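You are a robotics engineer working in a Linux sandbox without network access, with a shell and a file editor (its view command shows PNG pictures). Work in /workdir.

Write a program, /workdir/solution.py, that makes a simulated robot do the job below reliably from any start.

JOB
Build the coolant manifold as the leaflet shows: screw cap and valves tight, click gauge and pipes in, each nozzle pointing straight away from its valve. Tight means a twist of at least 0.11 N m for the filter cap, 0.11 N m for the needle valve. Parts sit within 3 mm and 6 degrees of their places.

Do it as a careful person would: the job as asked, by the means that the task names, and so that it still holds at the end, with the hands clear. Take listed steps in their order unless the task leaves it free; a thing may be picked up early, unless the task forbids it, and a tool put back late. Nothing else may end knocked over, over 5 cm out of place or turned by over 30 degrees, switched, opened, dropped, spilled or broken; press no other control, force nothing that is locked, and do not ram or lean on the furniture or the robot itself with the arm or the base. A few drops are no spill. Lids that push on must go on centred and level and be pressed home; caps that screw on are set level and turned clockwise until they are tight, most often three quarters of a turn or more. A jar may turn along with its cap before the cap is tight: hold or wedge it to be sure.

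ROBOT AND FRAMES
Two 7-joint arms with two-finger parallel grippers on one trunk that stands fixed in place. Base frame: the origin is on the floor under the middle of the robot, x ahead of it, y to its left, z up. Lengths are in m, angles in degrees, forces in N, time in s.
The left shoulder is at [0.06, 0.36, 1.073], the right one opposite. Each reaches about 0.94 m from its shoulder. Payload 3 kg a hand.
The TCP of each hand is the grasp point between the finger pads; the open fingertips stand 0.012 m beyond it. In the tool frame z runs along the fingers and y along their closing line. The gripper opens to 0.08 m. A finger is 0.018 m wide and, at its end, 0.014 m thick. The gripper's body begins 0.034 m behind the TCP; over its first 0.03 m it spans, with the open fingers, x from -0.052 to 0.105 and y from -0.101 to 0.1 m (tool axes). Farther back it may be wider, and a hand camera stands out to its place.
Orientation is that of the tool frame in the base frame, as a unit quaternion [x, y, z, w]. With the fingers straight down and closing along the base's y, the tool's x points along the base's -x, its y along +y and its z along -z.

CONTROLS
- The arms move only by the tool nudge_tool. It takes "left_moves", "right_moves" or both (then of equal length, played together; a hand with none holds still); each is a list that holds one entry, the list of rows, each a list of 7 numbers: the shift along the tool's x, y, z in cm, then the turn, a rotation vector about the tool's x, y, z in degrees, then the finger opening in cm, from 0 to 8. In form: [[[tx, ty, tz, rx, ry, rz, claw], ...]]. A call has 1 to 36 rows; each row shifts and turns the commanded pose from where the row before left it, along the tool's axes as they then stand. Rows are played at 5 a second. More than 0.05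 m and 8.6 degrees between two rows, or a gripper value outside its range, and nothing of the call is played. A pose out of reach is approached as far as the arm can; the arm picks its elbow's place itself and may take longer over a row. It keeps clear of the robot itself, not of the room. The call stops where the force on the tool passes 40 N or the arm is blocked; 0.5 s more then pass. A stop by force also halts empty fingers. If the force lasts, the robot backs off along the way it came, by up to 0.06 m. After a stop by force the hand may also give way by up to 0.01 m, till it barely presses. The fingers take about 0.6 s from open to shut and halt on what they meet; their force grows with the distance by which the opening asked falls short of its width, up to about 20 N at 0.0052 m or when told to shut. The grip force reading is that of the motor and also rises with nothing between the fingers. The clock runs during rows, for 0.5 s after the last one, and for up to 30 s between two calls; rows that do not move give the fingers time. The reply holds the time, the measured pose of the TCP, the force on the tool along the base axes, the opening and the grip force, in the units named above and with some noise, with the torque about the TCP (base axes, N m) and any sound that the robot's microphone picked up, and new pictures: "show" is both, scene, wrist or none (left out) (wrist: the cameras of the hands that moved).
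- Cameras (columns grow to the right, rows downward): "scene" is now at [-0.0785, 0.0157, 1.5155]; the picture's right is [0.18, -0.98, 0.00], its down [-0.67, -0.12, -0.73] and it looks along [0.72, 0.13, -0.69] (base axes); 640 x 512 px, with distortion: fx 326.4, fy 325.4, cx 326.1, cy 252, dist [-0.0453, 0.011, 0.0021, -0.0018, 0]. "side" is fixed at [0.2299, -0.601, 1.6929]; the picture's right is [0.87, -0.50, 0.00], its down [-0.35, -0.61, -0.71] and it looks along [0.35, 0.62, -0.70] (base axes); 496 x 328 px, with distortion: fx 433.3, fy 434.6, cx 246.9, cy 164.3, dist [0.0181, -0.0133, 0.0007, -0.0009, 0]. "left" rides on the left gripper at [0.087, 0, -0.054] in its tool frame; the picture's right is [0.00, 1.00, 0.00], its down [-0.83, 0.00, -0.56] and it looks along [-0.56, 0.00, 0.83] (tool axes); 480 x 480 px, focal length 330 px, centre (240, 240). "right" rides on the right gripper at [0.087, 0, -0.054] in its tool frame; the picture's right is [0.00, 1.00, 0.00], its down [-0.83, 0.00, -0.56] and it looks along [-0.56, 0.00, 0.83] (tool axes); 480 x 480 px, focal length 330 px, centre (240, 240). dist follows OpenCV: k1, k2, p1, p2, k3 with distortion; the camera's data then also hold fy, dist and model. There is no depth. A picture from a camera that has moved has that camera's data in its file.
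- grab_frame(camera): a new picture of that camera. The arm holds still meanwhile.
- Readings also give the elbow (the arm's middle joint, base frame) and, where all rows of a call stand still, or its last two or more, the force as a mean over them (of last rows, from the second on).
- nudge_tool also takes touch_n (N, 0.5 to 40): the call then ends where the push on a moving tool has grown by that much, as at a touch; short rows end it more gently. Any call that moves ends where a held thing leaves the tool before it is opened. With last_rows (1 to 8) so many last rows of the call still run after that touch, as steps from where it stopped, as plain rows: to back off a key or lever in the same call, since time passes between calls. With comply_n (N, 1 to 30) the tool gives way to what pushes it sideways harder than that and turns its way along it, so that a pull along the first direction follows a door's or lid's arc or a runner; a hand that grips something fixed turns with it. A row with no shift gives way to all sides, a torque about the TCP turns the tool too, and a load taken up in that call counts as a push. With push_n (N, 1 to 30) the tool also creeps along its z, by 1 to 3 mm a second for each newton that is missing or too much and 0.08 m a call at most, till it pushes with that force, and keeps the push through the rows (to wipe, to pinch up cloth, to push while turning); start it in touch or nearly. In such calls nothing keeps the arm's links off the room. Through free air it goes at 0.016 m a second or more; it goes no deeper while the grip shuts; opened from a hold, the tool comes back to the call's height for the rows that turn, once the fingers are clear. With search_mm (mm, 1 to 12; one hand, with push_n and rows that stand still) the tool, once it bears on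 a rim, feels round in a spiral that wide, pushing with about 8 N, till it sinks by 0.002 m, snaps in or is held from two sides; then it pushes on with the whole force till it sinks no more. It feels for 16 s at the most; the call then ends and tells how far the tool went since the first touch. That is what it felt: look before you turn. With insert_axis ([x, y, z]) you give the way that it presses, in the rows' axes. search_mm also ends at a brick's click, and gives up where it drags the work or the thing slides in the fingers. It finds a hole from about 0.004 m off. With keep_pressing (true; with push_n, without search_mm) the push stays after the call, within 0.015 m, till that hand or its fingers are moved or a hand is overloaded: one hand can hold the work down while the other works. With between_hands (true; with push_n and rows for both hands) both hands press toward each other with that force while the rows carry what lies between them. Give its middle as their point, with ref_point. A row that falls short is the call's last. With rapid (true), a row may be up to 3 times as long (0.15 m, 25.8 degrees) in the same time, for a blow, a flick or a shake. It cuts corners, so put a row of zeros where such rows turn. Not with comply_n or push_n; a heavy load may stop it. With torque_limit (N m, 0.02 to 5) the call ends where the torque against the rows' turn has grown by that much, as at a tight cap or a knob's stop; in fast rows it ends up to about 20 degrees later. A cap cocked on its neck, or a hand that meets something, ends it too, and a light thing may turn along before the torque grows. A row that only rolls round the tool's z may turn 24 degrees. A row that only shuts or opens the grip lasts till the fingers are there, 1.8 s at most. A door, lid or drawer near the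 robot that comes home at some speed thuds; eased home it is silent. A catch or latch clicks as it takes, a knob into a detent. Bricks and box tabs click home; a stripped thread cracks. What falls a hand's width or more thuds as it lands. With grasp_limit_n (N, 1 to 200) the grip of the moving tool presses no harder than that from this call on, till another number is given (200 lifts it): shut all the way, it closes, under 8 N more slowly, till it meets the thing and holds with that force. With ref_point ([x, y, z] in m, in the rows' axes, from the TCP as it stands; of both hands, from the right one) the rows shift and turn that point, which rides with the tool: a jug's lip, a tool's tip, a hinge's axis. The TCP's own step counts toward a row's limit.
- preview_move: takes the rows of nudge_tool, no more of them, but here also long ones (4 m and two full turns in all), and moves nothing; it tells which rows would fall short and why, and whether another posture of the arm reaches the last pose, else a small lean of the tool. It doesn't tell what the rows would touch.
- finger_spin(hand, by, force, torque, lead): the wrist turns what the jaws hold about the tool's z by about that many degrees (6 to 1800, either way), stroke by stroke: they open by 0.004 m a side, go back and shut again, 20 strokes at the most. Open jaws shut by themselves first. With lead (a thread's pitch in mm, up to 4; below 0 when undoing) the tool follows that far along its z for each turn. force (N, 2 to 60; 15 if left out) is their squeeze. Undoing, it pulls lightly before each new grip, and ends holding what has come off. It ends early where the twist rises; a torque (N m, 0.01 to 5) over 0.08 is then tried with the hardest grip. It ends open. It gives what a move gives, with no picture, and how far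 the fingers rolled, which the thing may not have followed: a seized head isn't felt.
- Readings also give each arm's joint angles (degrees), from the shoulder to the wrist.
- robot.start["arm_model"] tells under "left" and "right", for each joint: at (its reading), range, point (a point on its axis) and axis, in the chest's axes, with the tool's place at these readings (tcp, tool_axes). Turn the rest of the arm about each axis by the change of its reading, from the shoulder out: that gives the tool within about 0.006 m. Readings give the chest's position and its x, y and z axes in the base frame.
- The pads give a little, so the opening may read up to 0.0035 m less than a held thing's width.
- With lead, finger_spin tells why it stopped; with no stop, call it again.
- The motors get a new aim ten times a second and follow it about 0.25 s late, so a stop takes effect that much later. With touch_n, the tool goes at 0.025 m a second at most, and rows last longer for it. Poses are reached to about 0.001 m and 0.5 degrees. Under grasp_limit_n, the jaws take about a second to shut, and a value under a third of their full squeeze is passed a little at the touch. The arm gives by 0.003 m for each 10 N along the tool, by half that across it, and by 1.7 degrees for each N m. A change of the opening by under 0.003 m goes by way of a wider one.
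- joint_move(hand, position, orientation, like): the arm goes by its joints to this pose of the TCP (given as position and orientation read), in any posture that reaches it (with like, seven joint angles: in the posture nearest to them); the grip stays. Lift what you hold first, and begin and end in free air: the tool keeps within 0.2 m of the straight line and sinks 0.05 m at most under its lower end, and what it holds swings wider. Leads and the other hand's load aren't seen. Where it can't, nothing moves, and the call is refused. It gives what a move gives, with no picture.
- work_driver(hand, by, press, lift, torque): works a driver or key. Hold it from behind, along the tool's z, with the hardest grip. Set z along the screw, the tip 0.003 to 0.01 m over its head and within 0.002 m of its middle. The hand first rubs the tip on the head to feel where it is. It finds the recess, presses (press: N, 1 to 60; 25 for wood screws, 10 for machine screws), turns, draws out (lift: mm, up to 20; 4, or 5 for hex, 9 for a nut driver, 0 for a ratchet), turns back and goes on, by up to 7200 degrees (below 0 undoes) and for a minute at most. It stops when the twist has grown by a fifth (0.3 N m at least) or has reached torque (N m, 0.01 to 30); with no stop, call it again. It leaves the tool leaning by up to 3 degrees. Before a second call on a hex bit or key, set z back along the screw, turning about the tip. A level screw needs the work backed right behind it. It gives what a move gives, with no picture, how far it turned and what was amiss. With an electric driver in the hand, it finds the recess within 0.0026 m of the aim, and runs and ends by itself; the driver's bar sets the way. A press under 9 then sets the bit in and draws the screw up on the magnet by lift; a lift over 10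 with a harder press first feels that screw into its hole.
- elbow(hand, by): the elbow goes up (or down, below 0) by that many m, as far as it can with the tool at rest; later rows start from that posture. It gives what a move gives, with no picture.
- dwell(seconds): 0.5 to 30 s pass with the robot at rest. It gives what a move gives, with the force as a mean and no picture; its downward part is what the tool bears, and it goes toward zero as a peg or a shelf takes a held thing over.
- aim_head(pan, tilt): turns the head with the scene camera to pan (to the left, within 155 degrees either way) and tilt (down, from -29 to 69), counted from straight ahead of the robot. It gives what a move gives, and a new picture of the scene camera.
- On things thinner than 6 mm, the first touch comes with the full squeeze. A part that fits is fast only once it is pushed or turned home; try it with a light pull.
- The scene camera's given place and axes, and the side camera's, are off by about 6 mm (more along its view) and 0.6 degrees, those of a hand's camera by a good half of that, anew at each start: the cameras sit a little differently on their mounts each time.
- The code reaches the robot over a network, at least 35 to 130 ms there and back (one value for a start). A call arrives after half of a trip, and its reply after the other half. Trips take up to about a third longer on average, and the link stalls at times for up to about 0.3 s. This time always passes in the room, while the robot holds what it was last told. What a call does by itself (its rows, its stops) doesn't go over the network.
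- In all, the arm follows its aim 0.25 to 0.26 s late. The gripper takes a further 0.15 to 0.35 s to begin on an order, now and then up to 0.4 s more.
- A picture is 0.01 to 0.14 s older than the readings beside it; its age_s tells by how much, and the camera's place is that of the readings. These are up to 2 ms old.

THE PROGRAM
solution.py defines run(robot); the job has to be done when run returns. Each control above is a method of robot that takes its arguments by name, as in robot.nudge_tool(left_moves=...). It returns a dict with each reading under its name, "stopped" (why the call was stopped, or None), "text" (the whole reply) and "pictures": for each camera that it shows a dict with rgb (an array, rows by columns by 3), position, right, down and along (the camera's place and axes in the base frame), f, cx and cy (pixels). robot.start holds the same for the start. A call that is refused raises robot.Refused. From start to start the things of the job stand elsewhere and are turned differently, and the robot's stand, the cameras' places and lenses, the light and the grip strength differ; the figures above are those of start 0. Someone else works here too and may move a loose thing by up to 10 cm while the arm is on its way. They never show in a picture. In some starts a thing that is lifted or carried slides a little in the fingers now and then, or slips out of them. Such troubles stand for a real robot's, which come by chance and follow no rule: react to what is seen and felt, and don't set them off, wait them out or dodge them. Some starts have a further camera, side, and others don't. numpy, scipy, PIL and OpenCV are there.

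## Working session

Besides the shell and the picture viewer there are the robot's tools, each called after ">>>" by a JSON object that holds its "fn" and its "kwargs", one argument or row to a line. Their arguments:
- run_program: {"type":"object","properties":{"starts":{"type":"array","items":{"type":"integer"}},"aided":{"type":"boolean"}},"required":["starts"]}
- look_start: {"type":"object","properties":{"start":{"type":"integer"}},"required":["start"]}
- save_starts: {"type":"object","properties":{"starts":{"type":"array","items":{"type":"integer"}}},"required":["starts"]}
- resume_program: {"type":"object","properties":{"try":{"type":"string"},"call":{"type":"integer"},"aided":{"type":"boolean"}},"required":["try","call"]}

Start 0 reads:
t: 0.0
left_position: [0.4987, 0.3736, 1.0285]
left_orientation: [0.001, 1.0, 0.0, 0.0]
left_force: [-0.3, -0.1, 0.4]
left_ft_torque: [0.0, -0.06, 0.02]
left_width: 0.0801
left_grip_force: 0.1
left_joint angles: [-2.8, -15.7, 1.0, 142.5, 0.3, 53.2, -2.1]
left_elbow: [0.055, 0.3571, 1.3995]
right_position: [0.409, -0.5929, 1.0359]
right_orientation: [0.0, 1.0, 0.0, 0.0]
right_force: [-0.2, 0.5, 0.4]
right_ft_torque: [-0.04, -0.04, 0.02]
right_width: 0.0801
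right_grip_force: 0.1
right_joint angles: [-34.1, -19.7, 0.4, 145.1, 0.2, 54.6, -33.8]
right_elbow: [0.0352, -0.3446, 1.3954]
chest position: [-0.0001, -0.0, 1.0731]
chest axes: [[1.0, -0.0004, 0.0], [0.0004, 1.0, 0.0], [0.0, 0.0, 1.0]]
head pan, tilt: [10.4, 43.2]
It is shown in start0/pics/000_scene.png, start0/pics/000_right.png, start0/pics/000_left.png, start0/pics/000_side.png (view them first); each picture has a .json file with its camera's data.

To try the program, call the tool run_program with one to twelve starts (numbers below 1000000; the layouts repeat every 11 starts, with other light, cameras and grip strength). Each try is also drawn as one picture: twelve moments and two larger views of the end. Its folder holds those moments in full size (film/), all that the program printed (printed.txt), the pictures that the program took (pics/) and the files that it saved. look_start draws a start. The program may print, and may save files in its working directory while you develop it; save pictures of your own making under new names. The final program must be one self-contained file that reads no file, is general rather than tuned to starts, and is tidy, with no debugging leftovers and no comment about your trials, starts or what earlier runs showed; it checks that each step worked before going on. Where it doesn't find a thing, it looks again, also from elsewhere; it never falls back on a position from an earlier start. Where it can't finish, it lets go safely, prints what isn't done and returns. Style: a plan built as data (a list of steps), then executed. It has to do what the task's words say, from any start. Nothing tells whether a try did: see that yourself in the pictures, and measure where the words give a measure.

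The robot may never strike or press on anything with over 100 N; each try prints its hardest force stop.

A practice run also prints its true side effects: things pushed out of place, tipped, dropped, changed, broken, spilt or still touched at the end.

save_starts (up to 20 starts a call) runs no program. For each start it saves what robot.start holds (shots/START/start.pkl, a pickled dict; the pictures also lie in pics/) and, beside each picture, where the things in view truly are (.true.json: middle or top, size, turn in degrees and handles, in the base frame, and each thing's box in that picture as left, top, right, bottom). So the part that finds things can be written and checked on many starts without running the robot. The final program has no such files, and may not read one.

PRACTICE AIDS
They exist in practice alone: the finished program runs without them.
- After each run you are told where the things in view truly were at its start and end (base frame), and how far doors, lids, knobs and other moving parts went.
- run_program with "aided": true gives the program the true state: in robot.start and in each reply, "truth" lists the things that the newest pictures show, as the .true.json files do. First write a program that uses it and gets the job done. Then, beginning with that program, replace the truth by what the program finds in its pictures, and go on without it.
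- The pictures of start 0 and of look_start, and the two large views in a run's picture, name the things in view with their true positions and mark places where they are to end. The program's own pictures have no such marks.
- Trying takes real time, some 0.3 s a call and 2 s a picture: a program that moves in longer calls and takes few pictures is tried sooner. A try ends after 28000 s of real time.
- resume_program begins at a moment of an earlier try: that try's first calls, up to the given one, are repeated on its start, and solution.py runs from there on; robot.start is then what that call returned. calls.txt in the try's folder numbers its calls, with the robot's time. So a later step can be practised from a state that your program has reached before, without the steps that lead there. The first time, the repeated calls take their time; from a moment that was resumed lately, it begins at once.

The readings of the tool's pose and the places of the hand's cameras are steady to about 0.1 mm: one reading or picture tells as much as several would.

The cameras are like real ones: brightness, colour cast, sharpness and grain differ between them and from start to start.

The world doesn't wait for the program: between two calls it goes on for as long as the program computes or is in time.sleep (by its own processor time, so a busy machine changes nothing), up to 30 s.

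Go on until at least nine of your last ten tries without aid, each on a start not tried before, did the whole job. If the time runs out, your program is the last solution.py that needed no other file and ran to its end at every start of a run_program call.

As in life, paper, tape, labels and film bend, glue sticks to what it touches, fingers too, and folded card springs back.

```bash
cd /workdir; ls -laR . | head -60; cat start0/pics/*.json; nproc; free -g; python3 -c "import cv2, scipy, numpy; print(cv2.__version__, scipy.__version__, numpy.__version__)"; pip list 2>/dev/null
```

```text
.:
total 16
drwxr-xr-x  4 agent agent 4096 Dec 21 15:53 .
drwxr-xr-x 22 root  root  4096 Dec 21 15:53 ..
drwxr-xr-x  2 agent agent 4096 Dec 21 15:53 pics
drwxr-xr-x  3 agent agent 4096 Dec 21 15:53 start0

./pics:
total 8
drwxr-xr-x 2 agent agent 4096 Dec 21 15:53 .
drwxr-xr-x 4 agent agent 4096 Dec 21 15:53 ..

./start0:
total 12
drwxr-xr-x 3 agent agent 4096 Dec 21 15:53 .
drwxr-xr-x 4 agent agent 4096 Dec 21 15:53 ..
drwxr-xr-x 2 agent agent 4096 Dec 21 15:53 pics

./start0/pics:
total 1132
drwxr-xr-x 2 agent agent   4096 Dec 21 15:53 .
drwxr-xr-x 3 agent agent   4096 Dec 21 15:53 ..
-rw-r--r-- 1 agent agent    197 Jan  1  1970 000_left.json
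-rw-r--r-- 1 agent agent 262622 Jan  1  1970 000_left.png
-rw-r--r-- 1 agent agent    197 Jan  1  1970 000_right.json
-rw-r--r-- 1 agent agent 244958 Jan  1  1970 000_right.png
-rw-r--r-- 1 agent agent    274 Jan  1  1970 000_scene.json
-rw-r--r-- 1 agent agent 401405 Jan  1  1970 000_scene.png
-rw-r--r-- 1 agent agent    277 Jan  1  1970 000_side.json
-rw-r--r-- 1 agent agent 219873 Jan  1  1970 000_side.png
{"position": [0.4119, 0.3741, 1.0813], "right": [0.0011, 1.0, -0.0003], "down": [0.8262, -0.0008, 0.5633], "along": [0.5633, -0.0008, -0.8262], "f": 330.2, "cx": 240.0, "cy": 240.0, "age_s": 0.116}{"position": [0.3226, -0.5931, 1.0906], "right": [0.001, 1.0, -0.0005], "down": [0.8264, -0.0005, 0.5632], "along": [0.5632, -0.0009, -0.8264], "f": 330.2, "cx": 240.0, "cy": 240.0, "age_s": 0.102}{"position": [-0.0785, 0.0157, 1.5155], "right": [0.18, -0.9837, 0.0], "down": [-0.6739, -0.1233, -0.7285], "along": [0.7166, 0.1311, -0.6851], "f": 326.4, "cx": 326.1, "cy": 252.0, "fy": 325.4, "dist": [-0.0453, 0.011, 0.0021, -0.0018, 0], "model": "radial", "age_s": 0.11}{"position": [0.2299, -0.601, 1.6929], "right": [0.8675, -0.4975, 0.0], "down": [-0.3499, -0.6101, -0.7108], "along": [0.3536, 0.6166, -0.7033], "f": 433.3, "cx": 246.9, "cy": 164.3, "fy": 434.6, "dist": [0.0181, -0.0133, 0.0007, -0.0009, 0], "model": "radial", "age_s": 0.113}2
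               total        used        free      shared  buff/cache   available
Mem:               3           0           3           0           0           3
Swap:              0           0           0
4.12.0 1.16.1 2.3.5
```

View /workdir/start0/pics/000_scene.png

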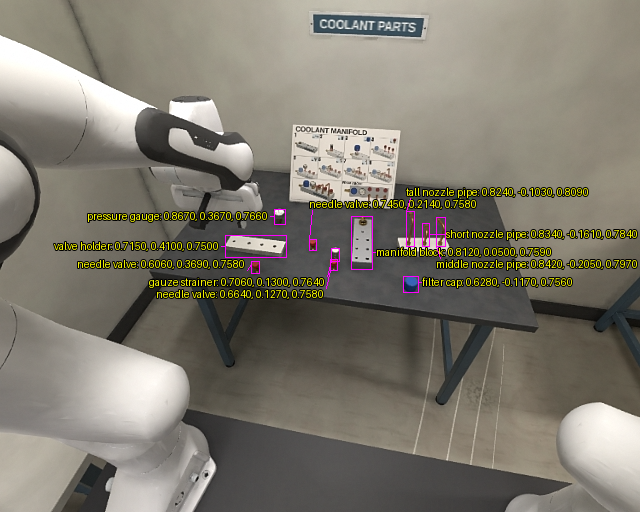

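View /workdir/start0/pics/000_right.png

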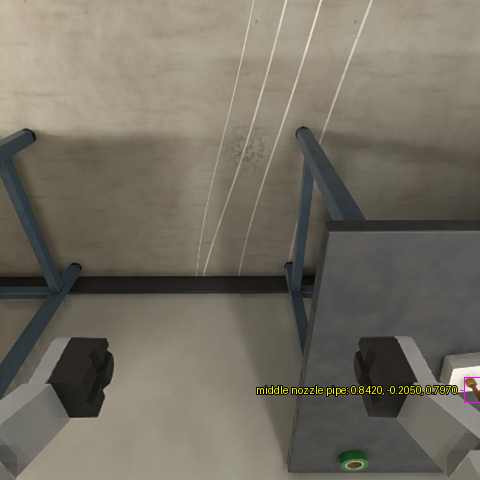

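View /workdir/start0/pics/000_left.png

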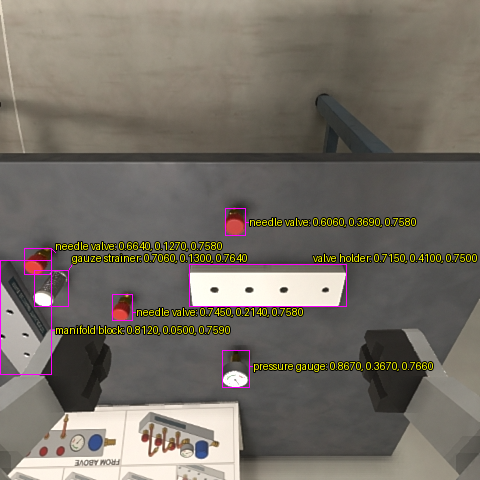

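View /workdir/start0/pics/000_side.png

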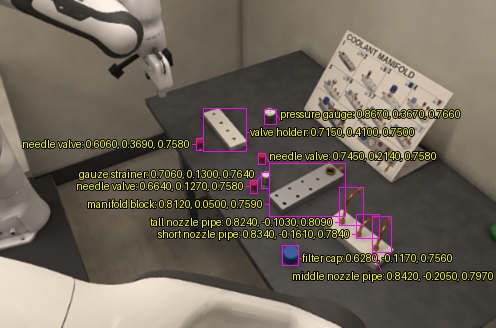

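>>> {"fn": "save_starts", "kwargs": {
  "starts": [0,1,2,3,4,5,6,7,8,9,10,11,12,13,14,15,16,17,18,19]
}}

```text
shots/0: start.pkl, pics/000_scene.true.json, pics/000_right.true.json, pics/000_left.true.json, pics/000_side.true.json
shots/1: start.pkl, pics/000_scene.true.json, pics/000_right.true.json, pics/000_left.true.json, pics/000_side.true.json
shots/2: start.pkl, pics/000_scene.true.json, pics/000_right.true.json, pics/000_left.true.json, pics/000_side.true.json
shots/3: start.pkl, pics/000_scene.true.json, pics/000_right.true.json, pics/000_left.true.json, pics/000_side.true.json
shots/4: start.pkl, pics/000_scene.true.json, pics/000_right.true.json, pics/000_left.true.json, pics/000_side.true.json
shots/5: start.pkl, pics/000_scene.true.json, pics/000_right.true.json, pics/000_left.true.json, pics/000_side.true.json
shots/6: start.pkl, pics/000_scene.true.json, pics/000_right.true.json, pics/000_left.true.json, pics/000_side.true.json
shots/7: start.pkl, pics/000_scene.true.json, pics/000_right.true.json, pics/000_left.true.json, pics/000_side.true.json
shots/8: start.pkl, pics/000_scene.true.json, pics/000_right.true.json, pics/000_left.true.json, pics/000_side.true.json
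shots/9: start.pkl, pics/000_scene.true.json, pics/000_right.true.json, pics/000_left.true.json, pics/000_side.true.json
shots/10: start.pkl, pics/000_scene.true.json, pics/000_right.true.json, pics/000_left.true.json, pics/000_side.true.json
shots/11: start.pkl, pics/000_scene.true.json, pics/000_right.true.json, pics/000_left.true.json, pics/000_side.true.json
shots/12: start.pkl, pics/000_scene.true.json, pics/000_right.true.json, pics/000_left.true.json, pics/000_side.true.json
shots/13: start.pkl, pics/000_scene.true.json, pics/000_right.true.json, pics/000_left.true.json, pics/000_side.true.json
shots/14: start.pkl, pics/000_scene.true.json, pics/000_right.true.json, pics/000_left.true.json, pics/000_side.true.json
shots/15: start.pkl, pics/000_scene.true.json, pics/000_right.true.json, pics/000_left.true.json, pics/000_side.true.json
shots/16: start.pkl, pics/000_scene.true.json, pics/000_right.true.json, pics/000_left.true.json, pics/000_side.true.json
shots/17: start.pkl, pics/000_scene.true.json, pics/000_right.true.json, pics/000_left.true.json, pics/000_side.true.json
shots/18: start.pkl, pics/000_scene.true.json, pics/000_right.true.json, pics/000_left.true.json, pics/000_side.true.json
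shots/19: start.pkl, pics/000_scene.true.json, pics/000_right.true.json, pics/000_left.true.json, pics/000_side.true.json
```

```bash
cd /workdir; ls -la shots/0 shots/0/pics; cat shots/0/pics/000_scene.true.json; echo; python3 -c "
import pickle
s=pickle.load(open('shots/0/start.pkl','rb'))
for k,v in s.items():
    if k=='pictures':
        for c,p in v.items(): print(c,{a:(b.shape if hasattr(b,'shape') and a=='rgb' else b) for a,b in p.items()})
    else: print(k,':',v)
"
```

```text
shots/0:
total 2804
drwxr-xr-x  3 agent agent    4096 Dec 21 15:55 .
drwxr-xr-x 22 agent agent    4096 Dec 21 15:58 ..
drwxr-xr-x  2 agent agent    4096 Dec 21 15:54 pics
-rw-r--r--  1 agent agent 2858813 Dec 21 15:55 start.pkl

shots/0/pics:
total 1152
drwxr-xr-x 2 agent agent   4096 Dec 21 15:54 .
drwxr-xr-x 3 agent agent   4096 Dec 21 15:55 ..
-rw-r--r-- 1 agent agent    197 Jan  1  1970 000_left.json
-rw-r--r-- 1 agent agent 262912 Jan  1  1970 000_left.png
-rw-r--r-- 1 agent agent   1818 Jan  1  1970 000_left.true.json
-rw-r--r-- 1 agent agent    197 Jan  1  1970 000_right.json
-rw-r--r-- 1 agent agent 258482 Jan  1  1970 000_right.png
-rw-r--r-- 1 agent agent   1651 Jan  1  1970 000_right.true.json
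-rw-r--r-- 1 agent agent    274 Jan  1  1970 000_scene.json
-rw-r--r-- 1 agent agent 400168 Jan  1  1970 000_scene.png
-rw-r--r-- 1 agent agent   1941 Jan  1  1970 000_scene.true.json
-rw-r--r-- 1 agent agent    277 Jan  1  1970 000_side.json
-rw-r--r-- 1 agent agent 205600 Jan  1  1970 000_side.png
-rw-r--r-- 1 agent agent   1941 Jan  1  1970 000_side.true.json
{"time_s": 0.0, "things": [{"name": "manifold block", "centre": [0.812, 0.05, 0.759], "size": [0.261, 0.064, 0.038], "yaw": -175.0, "tilt": 0, "foot_top_z": [0.74, 0.778], "box": [351, 216, 372, 269]}, {"name": "gauze strainer", "centre": [0.706, 0.13, 0.764], "size": [0.023, 0.023, 0.048], "yaw": -93.0, "tilt": 0, "foot_top_z": [0.74, 0.788], "box": [331, 248, 339, 261]}, {"name": "filter cap", "centre": [0.628, -0.117, 0.756], "size": [0.039, 0.039, 0.032], "yaw": -142.0, "tilt": 0, "foot_top_z": [0.74, 0.772], "box": [403, 276, 418, 292]}, {"name": "pressure gauge", "centre": [0.867, 0.367, 0.766], "size": [0.04, 0.04, 0.052], "yaw": 159.0, "tilt": 0, "foot_top_z": [0.74, 0.792], "box": [274, 209, 285, 224]}, {"name": "needle valve", "centre": [0.606, 0.369, 0.758], "size": [0.021, 0.021, 0.037], "yaw": -80.0, "tilt": 0, "foot_top_z": [0.74, 0.777], "box": [251, 261, 259, 273]}, {"name": "short nozzle pipe", "centre": [0.834, -0.161, 0.784], "size": [0.016, 0.06, 0.076], "yaw": 90.0, "tilt": 2, "foot_top_z": [0.745, 0.823], "box": [422, 223, 429, 246]}, {"name": "needle valve", "centre": [0.745, 0.214, 0.758], "size": [0.021, 0.021, 0.037], "yaw": -138.0, "tilt": 0, "foot_top_z": [0.74, 0.777], "box": [309, 239, 316, 250]}, {"name": "middle nozzle pipe", "centre": [0.842, -0.205, 0.797], "size": [0.016, 0.06, 0.1], "yaw": 116.0, "tilt": 2, "foot_top_z": [0.745, 0.848], "box": [436, 217, 445, 246]}, {"name": "needle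 valve", "centre": [0.664, 0.127, 0.758], "size": [0.021, 0.021, 0.037], "yaw": -8.0, "tilt": 0, "foot_top_z": [0.74, 0.777], "box": [330, 259, 337, 270]}, {"name": "tall nozzle pipe", "centre": [0.824, -0.103, 0.809], "size": [0.016, 0.06, 0.126], "yaw": 101.0, "tilt": 1, "foot_top_z": [0.746, 0.873], "box": [406, 211, 414, 246]}, {"name": "valve holder", "centre": [0.715, 0.41, 0.75], "size": [0.2, 0.06, 0.02], "yaw": -90.0, "tilt": 0, "foot_top_z": [0.74, 0.76], "box": [225, 235, 286, 257]}]}
stopped : None
text : t: 0.0
left_position: [0.4987, 0.3736, 1.0285]
left_orientation: [0.001, 1.0, 0.0, 0.0]
left_force: [-0.3, -0.1, 0.4]
left_ft_torque: [0.0, -0.06, 0.02]
left_width: 0.0801
left_grip_force: 0.1
left_joint angles: [-2.8, -15.7, 1.0, 142.5, 0.3, 53.2, -2.1]
left_elbow: [0.055, 0.3571, 1.3995]
right_position: [0.409, -0.5929, 1.0359]
right_orientation: [0.0, 1.0, 0.0, 0.0]
right_force: [-0.2, 0.5, 0.4]
right_ft_torque: [-0.04, -0.04, 0.02]
right_width: 0.0801
right_grip_force: 0.1
right_joint angles: [-34.1, -19.7, 0.4, 145.1, 0.2, 54.6, -33.8]
right_elbow: [0.0352, -0.3446, 1.3954]
chest position: [-0.0001, -0.0, 1.0731]
chest axes: [[1.0, -0.0004, 0.0], [0.0004, 1.0, 0.0], [0.0, 0.0, 1.0]]
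head pan, tilt: [10.4, 43.2]
t : 0.0
left_position : [0.4987, 0.3736, 1.0285]
left_orientation : [0.001, 1.0, 0.0, 0.0]
left_force : [-0.3, -0.1, 0.4]
left_ft_torque : [0.0, -0.06, 0.02]
left_width : 0.0801
left_grip_force : 0.1
left_joint angles : [-2.8, -15.7, 1.0, 142.5, 0.3, 53.2, -2.1]
left_elbow : [0.055, 0.3571, 1.3995]
right_position : [0.409, -0.5929, 1.0359]
right_orientation : [0.0, 1.0, 0.0, 0.0]
right_force : [-0.2, 0.5, 0.4]
right_ft_torque : [-0.04, -0.04, 0.02]
right_width : 0.0801
right_grip_force : 0.1
right_joint angles : [-34.1, -19.7, 0.4, 145.1, 0.2, 54.6, -33.8]
right_elbow : [0.0352, -0.3446, 1.3954]
chest position : [-0.0001, -0.0, 1.0731]
chest axes : [[1.0, -0.0004, 0.0], [0.0004, 1.0, 0.0], [0.0, 0.0, 1.0]]
head pan, tilt : [10.4, 43.2]
scene {'position': array([-0.0785,  0.0157,  1.5155]), 'right': array([ 0.18  , -0.9837,  0.    ]), 'down': array([-0.6739, -0.1233, -0.7285]), 'along': array([ 0.7166,  0.1311, -0.6851]), 'f': 326.4, 'cx': 326.1, 'cy': 252.0, 'fy': 325.4, 'dist': array([-0.0453,  0.011 ,  0.0021, -0.0018,  0.    ]), 'model': 'radial', 'age_s': 0.11, 'rgb': (512, 640, 3)}
right {'position': array([ 0.3226, -0.5931,  1.0906]), 'right': array([ 1.e-03,  1.e+00, -5.e-04]), 'down': array([ 8.264e-01, -5.000e-04,  5.632e-01]), 'along': array([ 0.5632, -0.0009, -0.8264]), 'f': 330.2, 'cx': 240.0, 'cy': 240.0, 'age_s': 0.102, 'rgb': (480, 480, 3)}
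left {'position': array([0.4119, 0.3741, 1.0813]), 'right': array([ 1.1e-03,  1.0e+00, -3.0e-04]), 'down': array([ 8.262e-01, -8.000e-04,  5.633e-01]), 'along': array([ 5.633e-01, -8.000e-04, -8.262e-01]), 'f': 330.2, 'cx': 240.0, 'cy': 240.0, 'age_s': 0.116, 'rgb': (480, 480, 3)}
side {'position': array([ 0.2299, -0.601 ,  1.6929]), 'right': array([ 0.8675, -0.4975,  0.    ]), 'down': array([-0.3499, -0.6101, -0.7108]), 'along': array([ 0.3536,  0.6166, -0.7033]), 'f': 433.3, 'cx': 246.9, 'cy': 164.3, 'fy': 434.6, 'dist': array([ 0.0181, -0.0133,  0.0007, -0.0009,  0.    ]), 'model': 'radial', 'age_s': 0.113, 'rgb': (328, 496, 3)}
arm_model : {'left': {'at': [-2.81, -15.72, 1.0, 142.53, 0.34, 53.19, -2.08], 'range': [[-164.0, 164.0], [-99.0, 99.0], [-164.0, 164.0], [6.0, 174.0], [-164.0, 164.0], [-33.0, 179.0], [-209.0, 119.0]], 'point': [[0.06, 0.36, 0.0], [0.06, 0.36, 0.0], [-0.0255, 0.3558, 0.3042], [0.0539, 0.3583, 0.3265], [0.4105, 0.3705, 0.1625], [0.4105, 0.3705, 0.1625], [0.4985, 0.3737, 0.0555]], 'axis': [[0.0, 0.0, -1.0], [-0.049, 0.9988, 0.0], [0.2706, 0.0133, -0.9626], [-0.0322, 0.9995, 0.0047], [-0.8001, -0.0286, 0.5992], [-0.0358, 0.9994, 0.0], [0.0, 0.0, 1.0]], 'slides': [False, False, False, False, False, False, False], 'tcp': [0.4985, 0.3737, -0.0445], 'tool_axes': [[-1.0, 0.0005, 0.0], [0.0005, 1.0, 0.0], [0.0, 0.0, -1.0]]}, 'right': {'at': [-34.12, -19.71, 0.43, 145.12, 0.17, 54.6, -33.82], 'range': [[-164.0, 164.0], [-99.0, 99.0], [-164.0, 164.0], [6.0, 174.0], [-164.0, 164.0], [-33.0, 179.0], [-209.0, 119.0]], 'point': [[0.06, -0.36, 0.0], [0.06, -0.36, 0.0], [-0.0282, -0.3002, 0.2975], [0.0364, -0.3433, 0.3253], [0.3363, -0.5439, 0.17], [0.3363, -0.5439, 0.17], [0.4094, -0.5928, 0.063]], 'axis': [[0.0, 0.0, 1.0], [0.5609, 0.8279, 0.0], [-0.2792, 0.1892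, 0.9414], [0.5551, 0.8318, -0.0025], [0.6771, -0.4536, -0.5794], [0.5566, 0.8308, 0.0], [-0.0002, 0.0001, -1.0]], 'slides': [False, False, False, False, False, False, False], 'tcp': [0.4094, -0.5928, -0.037], 'tool_axes': [[-1.0, 0.0001, 0.0002], [0.0001, 1.0, 0.0001], [-0.0002, 0.0001, -1.0]]}}
```

```bash
cd /workdir; python3 -c "
import json,glob,pickle
for s in range(20):
    T={}
    st=pickle.load(open(f'shots/{s}/start.pkl','rb'))
    print('== start',s,list(st['pictures']),st['left_position'],st['right_position'],st['head pan, tilt'],st['chest position'])
    if s>12: continue
    for f in glob.glob(f'shots/{s}/pics/*.true.json'):
        for t in json.load(open(f))['things']:
            T[(t['name'],tuple(t['centre']))]=t
    for k in sorted(T):
        t=T[k]; print('   ',t['name'],t['centre'],t['size'],t['yaw'],t['tilt'],t['foot_top_z'],{a:b for a,b in t.items() if a not in ('name','centre','size','yaw','tilt','foot_top_z','box')})
"
python3 -c "
import cv2,numpy as np
ims=[cv2.imread(f'/workdir/shots/{s}/pics/000_scene.png') for s in range(12)]
print([i.shape for i in ims])
ims=[cv2.resize(i,(640,512)) for i in ims]
cv2.imwrite('/tmp/m0.png',np.vstack([np.hstack(ims[0:3]),np.hstack(ims[3:6])]))
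cv2.imwrite('/tmp/m1.png',np.vstack([np.hstack(ims[6:9]),np.hstack(ims[9:12])]))
"
```

```text
== start 0 ['scene', 'right', 'left', 'side'] [0.4987, 0.3736, 1.0285] [0.409, -0.5929, 1.0359] [10.4, 43.2] [-0.0001, -0.0, 1.0731]
    filter cap [0.628, -0.117, 0.756] [0.039, 0.039, 0.032] -142.0 0 [0.74, 0.772] {}
    gauze strainer [0.706, 0.13, 0.764] [0.023, 0.023, 0.048] -93.0 0 [0.74, 0.788] {}
    manifold block [0.812, 0.05, 0.759] [0.261, 0.064, 0.038] -175.0 0 [0.74, 0.778] {}
    middle nozzle pipe [0.842, -0.205, 0.797] [0.016, 0.06, 0.1] 116.0 2 [0.745, 0.848] {}
    needle valve [0.606, 0.369, 0.758] [0.021, 0.021, 0.037] -80.0 0 [0.74, 0.777] {}
    needle valve [0.664, 0.127, 0.758] [0.021, 0.021, 0.037] -8.0 0 [0.74, 0.777] {}
    needle valve [0.745, 0.214, 0.758] [0.021, 0.021, 0.037] -138.0 0 [0.74, 0.777] {}
    pressure gauge [0.867, 0.367, 0.766] [0.04, 0.04, 0.052] 159.0 0 [0.74, 0.792] {}
    short nozzle pipe [0.834, -0.161, 0.784] [0.016, 0.06, 0.076] 90.0 2 [0.745, 0.823] {}
    tall nozzle pipe [0.824, -0.103, 0.809] [0.016, 0.06, 0.126] 101.0 1 [0.746, 0.873] {}
    valve holder [0.715, 0.41, 0.75] [0.2, 0.06, 0.02] -90.0 0 [0.74, 0.76] {}
== start 1 ['scene', 'right', 'left', 'side'] [0.4565, 0.3763, 1.0814] [0.4453, -0.5268, 1.0016] [1.1, 42.6] [0.0001, -0.0002, 1.073]
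    filter cap [0.666, -0.261, 0.756] [0.039, 0.039, 0.032] 76.0 0 [0.74, 0.772] {}
    gauze strainer [0.703, -0.018, 0.764] [0.023, 0.023, 0.048] 169.0 0 [0.74, 0.788] {}
    manifold block [0.714, 0.155, 0.759] [0.261, 0.064, 0.038] 162.0 0 [0.74, 0.778] {}
    middle nozzle pipe [0.88, -0.133, 0.797] [0.016, 0.06, 0.1] 85.0 2 [0.745, 0.848] {}
    needle valve [0.592, 0.494, 0.758] [0.021, 0.021, 0.037] -171.0 0 [0.74, 0.777] {}
    needle valve [0.622, 0.323, 0.758] [0.021, 0.021, 0.037] -34.0 0 [0.74, 0.777] {}
    needle valve [0.737, 0.554, 0.758] [0.021, 0.021, 0.037] -68.0 0 [0.74, 0.777] {}
    pressure gauge [0.677, 0.57, 0.766] [0.04, 0.04, 0.052] 41.0 0 [0.74, 0.792] {}
    short nozzle pipe [0.895, -0.091, 0.784] [0.016, 0.06, 0.076] 60.0 2 [0.745, 0.823] {}
    tall nozzle pipe [0.917, -0.036, 0.809] [0.016, 0.06, 0.126] 70.0 1 [0.746, 0.873] {}
    valve holder [0.715, 0.41, 0.75] [0.2, 0.06, 0.02] -90.0 0 [0.74, 0.76] {}
== start 2 ['scene', 'right', 'left', 'side'] [0.4487, 0.3378, 1.0511] [0.6598, -0.0369, 1.0531] [11.0, 43.8] [0.0002, -0.0, 1.073]
    filter cap [0.653, -0.202, 0.756] [0.039, 0.039, 0.032] -8.0 0 [0.74, 0.772] {}
    gauze strainer [0.623, 0.033, 0.764] [0.023, 0.023, 0.048] -80.0 0 [0.74, 0.788] {}
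    manifold block [0.832, 0.109, 0.759] [0.261, 0.064, 0.038] 176.0 0 [0.74, 0.778] {}
    middle nozzle pipe [0.871, -0.084, 0.797] [0.016, 0.06, 0.1] 142.0 2 [0.745, 0.848] {}
    needle valve [0.624, 0.511, 0.758] [0.021, 0.021, 0.037] 42.0 0 [0.74, 0.777] {}
    needle valve [0.653, 0.455, 0.758] [0.021, 0.021, 0.037] 44.0 0 [0.74, 0.777] {}
    needle valve [0.743, 0.271, 0.758] [0.021, 0.021, 0.037] 70.0 0 [0.74, 0.777] {}
    pipe holder [0.823, -0.059, 0.753] [0.17, 0.07, 0.027] -54.0 0 [0.74, 0.767] {}
    pressure gauge [0.69, 0.196, 0.766] [0.04, 0.04, 0.052] -127.0 0 [0.74, 0.792] {}
    short nozzle pipe [0.844, -0.048, 0.784] [0.016, 0.06, 0.076] 116.0 2 [0.745, 0.823] {}
    tall nozzle pipe [0.81, 0.0, 0.809] [0.016, 0.06, 0.126] 126.0 1 [0.746, 0.873] {}
    valve holder [0.715, 0.41, 0.75] [0.2, 0.06, 0.02] -90.0 0 [0.74, 0.76] {}
== start 3 ['scene', 'right', 'left', 'side'] [0.5645, 0.3149, 1.0167] [0.419, -0.5779, 1.0357] [4.9, 44.4] [-0.0002, -0.0, 1.073]
    filter cap [0.677, -0.051, 0.756] [0.039, 0.039, 0.032] -157.0 0 [0.74, 0.772] {}
    gauze strainer [0.608, -0.288, 0.764] [0.023, 0.023, 0.048] 23.0 0 [0.74, 0.788] {}
    manifold block [0.8, 0.18, 0.759] [0.261, 0.064, 0.038] 31.0 0 [0.74, 0.778] {}
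    middle nozzle pipe [0.809, -0.191, 0.797] [0.016, 0.06, 0.1] 85.0 2 [0.745, 0.848] {}
    needle valve [0.618, 0.167, 0.758] [0.021, 0.021, 0.037] 151.0 0 [0.74, 0.777] {}
    needle valve [0.721, 0.015, 0.758] [0.021, 0.021, 0.037] -173.0 0 [0.74, 0.777] {}
    needle valve [0.838, 0.423, 0.758] [0.021, 0.021, 0.037] -77.0 0 [0.74, 0.777] {}
    pressure gauge [0.741, 0.487, 0.754] [0.04, 0.04, 0.052] 16.0 65 [0.722, 0.786] {}
    short nozzle pipe [0.824, -0.149, 0.784] [0.016, 0.06, 0.076] 60.0 2 [0.745, 0.823] {}
    tall nozzle pipe [0.845, -0.094, 0.809] [0.016, 0.06, 0.126] 70.0 1 [0.746, 0.873] {}
    valve holder [0.669, 0.435, 0.75] [0.2, 0.06, 0.02] -105.0 0 [0.74, 0.76] {}
== start 4 ['scene', 'right', 'left', 'side'] [0.4155, 0.3018, 1.0055] [0.5751, -0.1988, 1.063] [9.0, 50.3] [0.0001, 0.0001, 1.0731]
    filter cap [0.607, -0.24, 0.756] [0.039, 0.039, 0.032] -135.0 0 [0.74, 0.772] {}
    gauze strainer [0.648, -0.119, 0.764] [0.023, 0.023, 0.048] 104.0 0 [0.74, 0.788] {}
    manifold block [0.728, 0.068, 0.759] [0.261, 0.064, 0.038] 4.0 0 [0.74, 0.778] {}
    middle nozzle pipe [0.816, -0.219, 0.797] [0.016, 0.06, 0.1] 81.0 2 [0.745, 0.848] {}
    needle valve [0.773, 0.142, 0.758] [0.021, 0.021, 0.037] 139.0 0 [0.74, 0.777] {}
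    needle valve [0.789, 0.276, 0.758] [0.021, 0.021, 0.037] 162.0 0 [0.74, 0.777] {}
    needle valve [0.848, 0.313, 0.758] [0.021, 0.021, 0.037] -81.0 0 [0.74, 0.777] {}
    pipe holder [0.814, -0.164, 0.753] [0.17, 0.07, 0.027] -114.0 0 [0.74, 0.767] {}
    pressure gauge [0.606, 0.436, 0.766] [0.04, 0.04, 0.052] 54.0 0 [0.74, 0.792] {}
    short nozzle pipe [0.834, -0.178, 0.784] [0.016, 0.06, 0.076] 56.0 2 [0.745, 0.823] {}
    tall nozzle pipe [0.859, -0.124, 0.809] [0.016, 0.06, 0.126] 66.0 1 [0.746, 0.873] {}
    valve holder [0.715, 0.41, 0.75] [0.2, 0.06, 0.02] -90.0 0 [0.74, 0.76] {}
== start 5 ['scene', 'right', 'left', 'side'] [0.4077, -0.0495, 1.0578] [0.3649, -0.4821, 1.0841] [-33.5, 45.1] [0.0, 0.0001, 1.0731]
    filter cap [0.364, -0.544, 0.756] [0.039, 0.039, 0.032] -75.0 0 [0.74, 0.772] {}
    gauze strainer [0.653, -0.541, 0.764] [0.023, 0.023, 0.048] -110.0 0 [0.74, 0.788] {}
    manifold block [0.568, -0.491, 0.759] [0.261, 0.064, 0.038] -138.0 0 [0.74, 0.778] {}
    middle nozzle pipe [0.414, -0.738, 0.797] [0.016, 0.06, 0.1] 73.0 2 [0.745, 0.848] {}
    needle valve [0.53, -0.295, 0.758] [0.021, 0.021, 0.037] -35.0 0 [0.74, 0.777] {}
    needle valve [0.559, -0.375, 0.758] [0.021, 0.021, 0.037] -153.0 0 [0.74, 0.777] {}
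    needle valve [0.602, -0.262, 0.758] [0.021, 0.021, 0.037] -37.0 0 [0.74, 0.777] {}
    pipe holder [0.42, -0.684, 0.753] [0.17, 0.07, 0.027] -122.0 0 [0.74, 0.767] {}
    pressure gauge [0.901, -0.134, 0.766] [0.04, 0.04, 0.052] -32.0 0 [0.74, 0.792] {}
    short nozzle pipe [0.438, -0.7, 0.784] [0.016, 0.06, 0.076] 48.0 2 [0.745, 0.823] {}
    tall nozzle pipe [0.47, -0.65, 0.809] [0.016, 0.06, 0.126] 58.0 1 [0.746, 0.873] {}
== start 6 ['scene', 'right', 'left', 'side'] [0.5268, 0.4383, 1.0296] [0.6175, -0.1062, 1.0486] [4.5, 41.4] [0.0, -0.0001, 1.0731]
    filter cap [0.676, -0.212, 0.756] [0.039, 0.039, 0.032] -61.0 0 [0.74, 0.772] {}
    gauze strainer [0.8, 0.111, 0.764] [0.023, 0.023, 0.048] -111.0 0 [0.74, 0.788] {}
    manifold block [0.819, 0.23, 0.759] [0.261, 0.064, 0.038] -3.0 0 [0.74, 0.778] {}
    middle nozzle pipe [0.908, -0.065, 0.797] [0.016, 0.06, 0.1] 118.0 2 [0.745, 0.848] {}
    needle valve [0.594, 0.381, 0.758] [0.021, 0.021, 0.037] -175.0 0 [0.74, 0.777] {}
    needle valve [0.626, 0.076, 0.758] [0.021, 0.021, 0.037] 5.0 0 [0.74, 0.777] {}
    needle valve [0.647, 0.349, 0.758] [0.021, 0.021, 0.037] -8.0 0 [0.74, 0.777] {}
    pipe holder [0.874, -0.023, 0.753] [0.17, 0.07, 0.027] -77.0 0 [0.74, 0.767] {}
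    pressure gauge [0.8, 0.636, 0.766] [0.04, 0.04, 0.052] 129.0 0 [0.74, 0.792] {}
    short nozzle pipe [0.897, -0.022, 0.784] [0.016, 0.06, 0.076] 93.0 2 [0.745, 0.823] {}
    tall nozzle pipe [0.885, 0.036, 0.809] [0.016, 0.06, 0.126] 103.0 1 [0.746, 0.873] {}
    valve holder [0.715, 0.46, 0.75] [0.2, 0.06, 0.02] -90.0 0 [0.74, 0.76] {}
== start 7 ['scene', 'right', 'left', 'side'] [0.5232, 0.3175, 1.0836] [0.4205, -0.5751, 1.004] [13.2, 33.7] [-0.0, 0.0002, 1.0729]
    filter cap [0.721, 0.075, 0.756] [0.039, 0.039, 0.032] -150.0 0 [0.74, 0.772] {}
    gauze strainer [0.641, 0.205, 0.764] [0.023, 0.023, 0.048] -109.0 0 [0.74, 0.788] {}
    manifold block [0.893, 0.127, 0.759] [0.261, 0.064, 0.038] 103.0 0 [0.74, 0.778] {}
    middle nozzle pipe [0.772, -0.23, 0.797] [0.016, 0.06, 0.1] 68.0 2 [0.745, 0.848] {}
    needle valve [0.622, 0.003, 0.758] [0.021, 0.021, 0.037] -89.0 0 [0.74, 0.777] {}
    needle valve [0.655, 0.36, 0.758] [0.021, 0.021, 0.037] -93.0 0 [0.74, 0.777] {}
    needle valve [0.741, 0.252, 0.758] [0.021, 0.021, 0.037] 143.0 0 [0.74, 0.777] {}
    pressure gauge [0.757, 0.554, 0.766] [0.04, 0.04, 0.052] 15.0 0 [0.74, 0.792] {}
    short nozzle pipe [0.798, -0.194, 0.784] [0.016, 0.06, 0.076] 43.0 2 [0.745, 0.823] {}
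    tall nozzle pipe [0.835, -0.147, 0.809] [0.016, 0.06, 0.126] 53.0 1 [0.746, 0.873] {}
    valve holder [0.765, 0.41, 0.75] [0.2, 0.06, 0.02] -90.0 0 [0.74, 0.76] {}
== start 8 ['scene', 'right', 'left', 'side'] [0.4899, 0.4121, 1.0187] [0.6371, -0.1441, 1.0898] [4.6, 44.1] [0.0001, -0.0001, 1.0731]
    filter cap [0.631, -0.125, 0.756] [0.039, 0.039, 0.032] 101.0 0 [0.74, 0.772] {}
    gauze strainer [0.58, 0.16, 0.764] [0.023, 0.023, 0.048] -31.0 0 [0.74, 0.788] {}
    manifold block [0.735, 0.112, 0.759] [0.261, 0.064, 0.038] -99.0 0 [0.74, 0.778] {}
    middle nozzle pipe [0.755, -0.227, 0.797] [0.016, 0.06, 0.1] 67.0 2 [0.745, 0.848] {}
    needle valve [0.609, 0.224, 0.758] [0.021, 0.021, 0.037] -111.0 0 [0.74, 0.777] {}
    needle valve [0.627, 0.491, 0.758] [0.021, 0.021, 0.037] -131.0 0 [0.74, 0.777] {}
    needle valve [0.83, 0.175, 0.758] [0.021, 0.021, 0.037] 66.0 0 [0.74, 0.777] {}
    pipe holder [0.767, -0.174, 0.753] [0.17, 0.07, 0.027] -128.0 0 [0.74, 0.767] {}
    pressure gauge [0.813, 0.533, 0.766] [0.04, 0.04, 0.052] -103.0 0 [0.74, 0.792] {}
    short nozzle pipe [0.783, -0.192, 0.784] [0.016, 0.06, 0.076] 41.0 2 [0.745, 0.823] {}
    tall nozzle pipe [0.82, -0.146, 0.809] [0.016, 0.06, 0.126] 52.0 1 [0.746, 0.873] {}
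    valve holder [0.715, 0.41, 0.75] [0.2, 0.06, 0.02] -90.0 0 [0.74, 0.76] {}
== start 9 ['scene', 'right', 'left', 'side'] [0.5564, 0.3282, 1.0274] [0.4225, -0.5715, 0.9874] [12.0, 51.2] [-0.0001, 0.0001, 1.0729]
    filter cap [0.82, 0.152, 0.756] [0.039, 0.039, 0.032] -38.0 0 [0.74, 0.772] {}
    gauze strainer [0.679, -0.078, 0.764] [0.023, 0.023, 0.048] -94.0 0 [0.74, 0.788] {}
    manifold block [0.717, 0.012, 0.759] [0.261, 0.064, 0.038] 178.0 0 [0.74, 0.778] {}
    middle nozzle pipe [0.775, -0.192, 0.797] [0.016, 0.06, 0.1] 82.0 2 [0.745, 0.848] {}
    needle valve [0.579, 0.173, 0.758] [0.021, 0.021, 0.037] 75.0 0 [0.74, 0.777] {}
    needle valve [0.665, 0.131, 0.758] [0.021, 0.021, 0.037] 7.0 0 [0.74, 0.777] {}
    needle valve [0.849, 0.493, 0.758] [0.021, 0.021, 0.037] 127.0 0 [0.74, 0.777] {}
    pressure gauge [0.644, 0.229, 0.766] [0.04, 0.04, 0.052] 140.0 0 [0.74, 0.792] {}
    short nozzle pipe [0.793, -0.151, 0.784] [0.016, 0.06, 0.076] 57.0 2 [0.745, 0.823] {}
    tall nozzle pipe [0.817, -0.097, 0.809] [0.016, 0.06, 0.126] 67.0 1 [0.746, 0.873] {}
    valve holder [0.715, 0.41, 0.75] [0.2, 0.06, 0.02] -90.0 0 [0.74, 0.76] {}
== start 10 ['scene', 'right', 'left', 'side'] [0.5566, 0.3846, 1.0412] [0.5924, -0.1058, 1.0843] [8.6, 42.2] [-0.0001, -0.0001, 1.0729]
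    filter cap [0.746, -0.274, 0.756] [0.039, 0.039, 0.032] -28.0 0 [0.74, 0.772] {}
    gauze strainer [0.697, 0.1, 0.764] [0.023, 0.023, 0.048] 64.0 0 [0.74, 0.788] {}
    manifold block [0.81, 0.129, 0.759] [0.261, 0.064, 0.038] 89.0 0 [0.74, 0.778] {}
    middle nozzle pipe [0.787, -0.187, 0.797] [0.016, 0.06, 0.1] 112.0 2 [0.745, 0.848] {}
    needle valve [0.591, 0.402, 0.758] [0.021, 0.021, 0.037] -16.0 0 [0.74, 0.777] {}
    needle valve [0.679, 0.306, 0.749] [0.021, 0.021, 0.037] 128.0 81 [0.732, 0.767] {}
    needle valve [0.788, 0.563, 0.749] [0.021, 0.021, 0.037] -37.0 79 [0.736, 0.763] {}
    pipe holder [0.757, -0.142, 0.753] [0.17, 0.07, 0.027] -83.0 0 [0.74, 0.767] {}
    pressure gauge [0.646, 0.173, 0.766] [0.04, 0.04, 0.052] 17.0 0 [0.74, 0.792] {}
    short nozzle pipe [0.781, -0.143, 0.784] [0.016, 0.06, 0.076] 87.0 2 [0.745, 0.823] {}
    tall nozzle pipe [0.775, -0.084, 0.809] [0.016, 0.06, 0.126] 97.0 1 [0.746, 0.873] {}
    valve holder [0.742, 0.431, 0.75] [0.2, 0.06, 0.02] -120.0 0 [0.74, 0.76] {}
== start 11 ['scene', 'right', 'left', 'side'] [0.4819, 0.3024, 1.0427] [0.6698, -0.1442, 1.017] [7.1, 43.0] [-0.0001, -0.0001, 1.073]
    filter cap [0.628, -0.117, 0.756] [0.039, 0.039, 0.032] -142.0 0 [0.74, 0.772] {}
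    gauze strainer [0.706, 0.13, 0.764] [0.023, 0.023, 0.048] -93.0 0 [0.74, 0.788] {}
    manifold block [0.812, 0.051, 0.759] [0.261, 0.064, 0.038] -175.0 0 [0.74, 0.778] {}
    middle nozzle pipe [0.842, -0.205, 0.797] [0.016, 0.06, 0.1] 116.0 2 [0.745, 0.848] {}
    needle valve [0.606, 0.369, 0.758] [0.021, 0.021, 0.037] -80.0 0 [0.74, 0.777] {}
    needle valve [0.664, 0.128, 0.758] [0.021, 0.021, 0.037] -8.0 0 [0.74, 0.777] {}
    needle valve [0.744, 0.214, 0.758] [0.021, 0.021, 0.037] -138.0 0 [0.74, 0.777] {}
    pipe holder [0.81, -0.161, 0.753] [0.17, 0.07, 0.027] -79.0 0 [0.74, 0.767] {}
    pressure gauge [0.867, 0.368, 0.766] [0.04, 0.04, 0.052] 159.0 0 [0.74, 0.792] {}
    short nozzle pipe [0.834, -0.161, 0.784] [0.016, 0.06, 0.076] 91.0 2 [0.745, 0.823] {}
    tall nozzle pipe [0.824, -0.103, 0.809] [0.016, 0.06, 0.126] 101.0 1 [0.746, 0.873] {}
    valve holder [0.715, 0.41, 0.75] [0.2, 0.06, 0.02] -90.0 0 [0.74, 0.76] {}
== start 12 ['scene', 'right', 'left', 'side'] [0.4173, 0.4529, 1.0006] [0.4451, -0.5267, 0.9868] [3.9, 46.7] [0.0, -0.0, 1.0731]
    filter cap [0.666, -0.261, 0.756] [0.039, 0.039, 0.032] 76.0 0 [0.74, 0.772] {}
    gauze strainer [0.703, -0.018, 0.764] [0.023, 0.023, 0.048] 169.0 0 [0.74, 0.788] {}
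    manifold block [0.714, 0.155, 0.759] [0.261, 0.064, 0.038] 162.0 0 [0.74, 0.778] {}
    middle nozzle pipe [0.88, -0.133, 0.797] [0.016, 0.06, 0.1] 85.0 2 [0.745, 0.848] {}
    needle valve [0.592, 0.494, 0.758] [0.021, 0.021, 0.037] -171.0 0 [0.74, 0.777] {}
    needle valve [0.622, 0.323, 0.758] [0.021, 0.021, 0.037] -34.0 0 [0.74, 0.777] {}
    needle valve [0.737, 0.554, 0.758] [0.021, 0.021, 0.037] -68.0 0 [0.74, 0.777] {}
    pressure gauge [0.677, 0.57, 0.766] [0.04, 0.04, 0.052] 41.0 0 [0.74, 0.792] {}
    short nozzle pipe [0.895, -0.091, 0.784] [0.016, 0.06, 0.076] 60.0 2 [0.745, 0.823] {}
    tall nozzle pipe [0.917, -0.036, 0.809] [0.016, 0.06, 0.126] 70.0 1 [0.746, 0.873] {}
    valve holder [0.715, 0.41, 0.75] [0.2, 0.06, 0.02] -90.0 0 [0.74, 0.76] {}
== start 13 ['scene', 'right', 'left', 'side'] [0.4737, 0.3413, 0.9994] [0.5076, -0.1108, 1.031] [15.2, 41.3] [-0.0001, 0.0001, 1.0731]
== start 14 ['scene', 'right', 'left', 'side'] [0.4069, 0.3409, 1.0261] [0.4189, -0.5778, 1.0189] [8.3, 40.7] [0.0001, 0.0001, 1.073]
== start 15 ['scene', 'right', 'left', 'side'] [0.5342, 0.307, 1.0812] [0.4037, -0.601, 0.9895] [13.9, 46.3] [0.0001, 0.0001, 1.073]
== start 16 ['scene', 'right', 'left', 'side'] [0.479, -0.0758, 1.0273] [0.3709, -0.5177, 1.0057] [-36.5, 44.0] [-0.0, 0.0001, 1.073]
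== start 17 ['scene', 'right', 'left', 'side'] [0.4929, 0.3399, 1.0281] [0.5969, -0.1479, 1.0245] [3.8, 43.4] [-0.0, 0.0001, 1.0729]
== start 18 ['scene', 'right', 'left', 'side'] [0.4703, 0.2992, 1.0379] [0.4207, -0.575, 1.0914] [-6.6, 51.5] [0.0001, 0.0001, 1.0729]
== start 19 ['scene', 'right', 'left', 'side'] [0.5935, 0.3494, 1.0121] [0.5464, -0.1452, 1.0635] [5.6, 43.4] [-0.0001, -0.0001, 1.073]
[(512, 640, 3), (512, 640, 3), (512, 640, 3), (512, 640, 3), (512, 640, 3), (512, 640, 3), (512, 640, 3), (512, 640, 3), (512, 640, 3), (512, 640, 3), (512, 640, 3), (512, 640, 3)]
```

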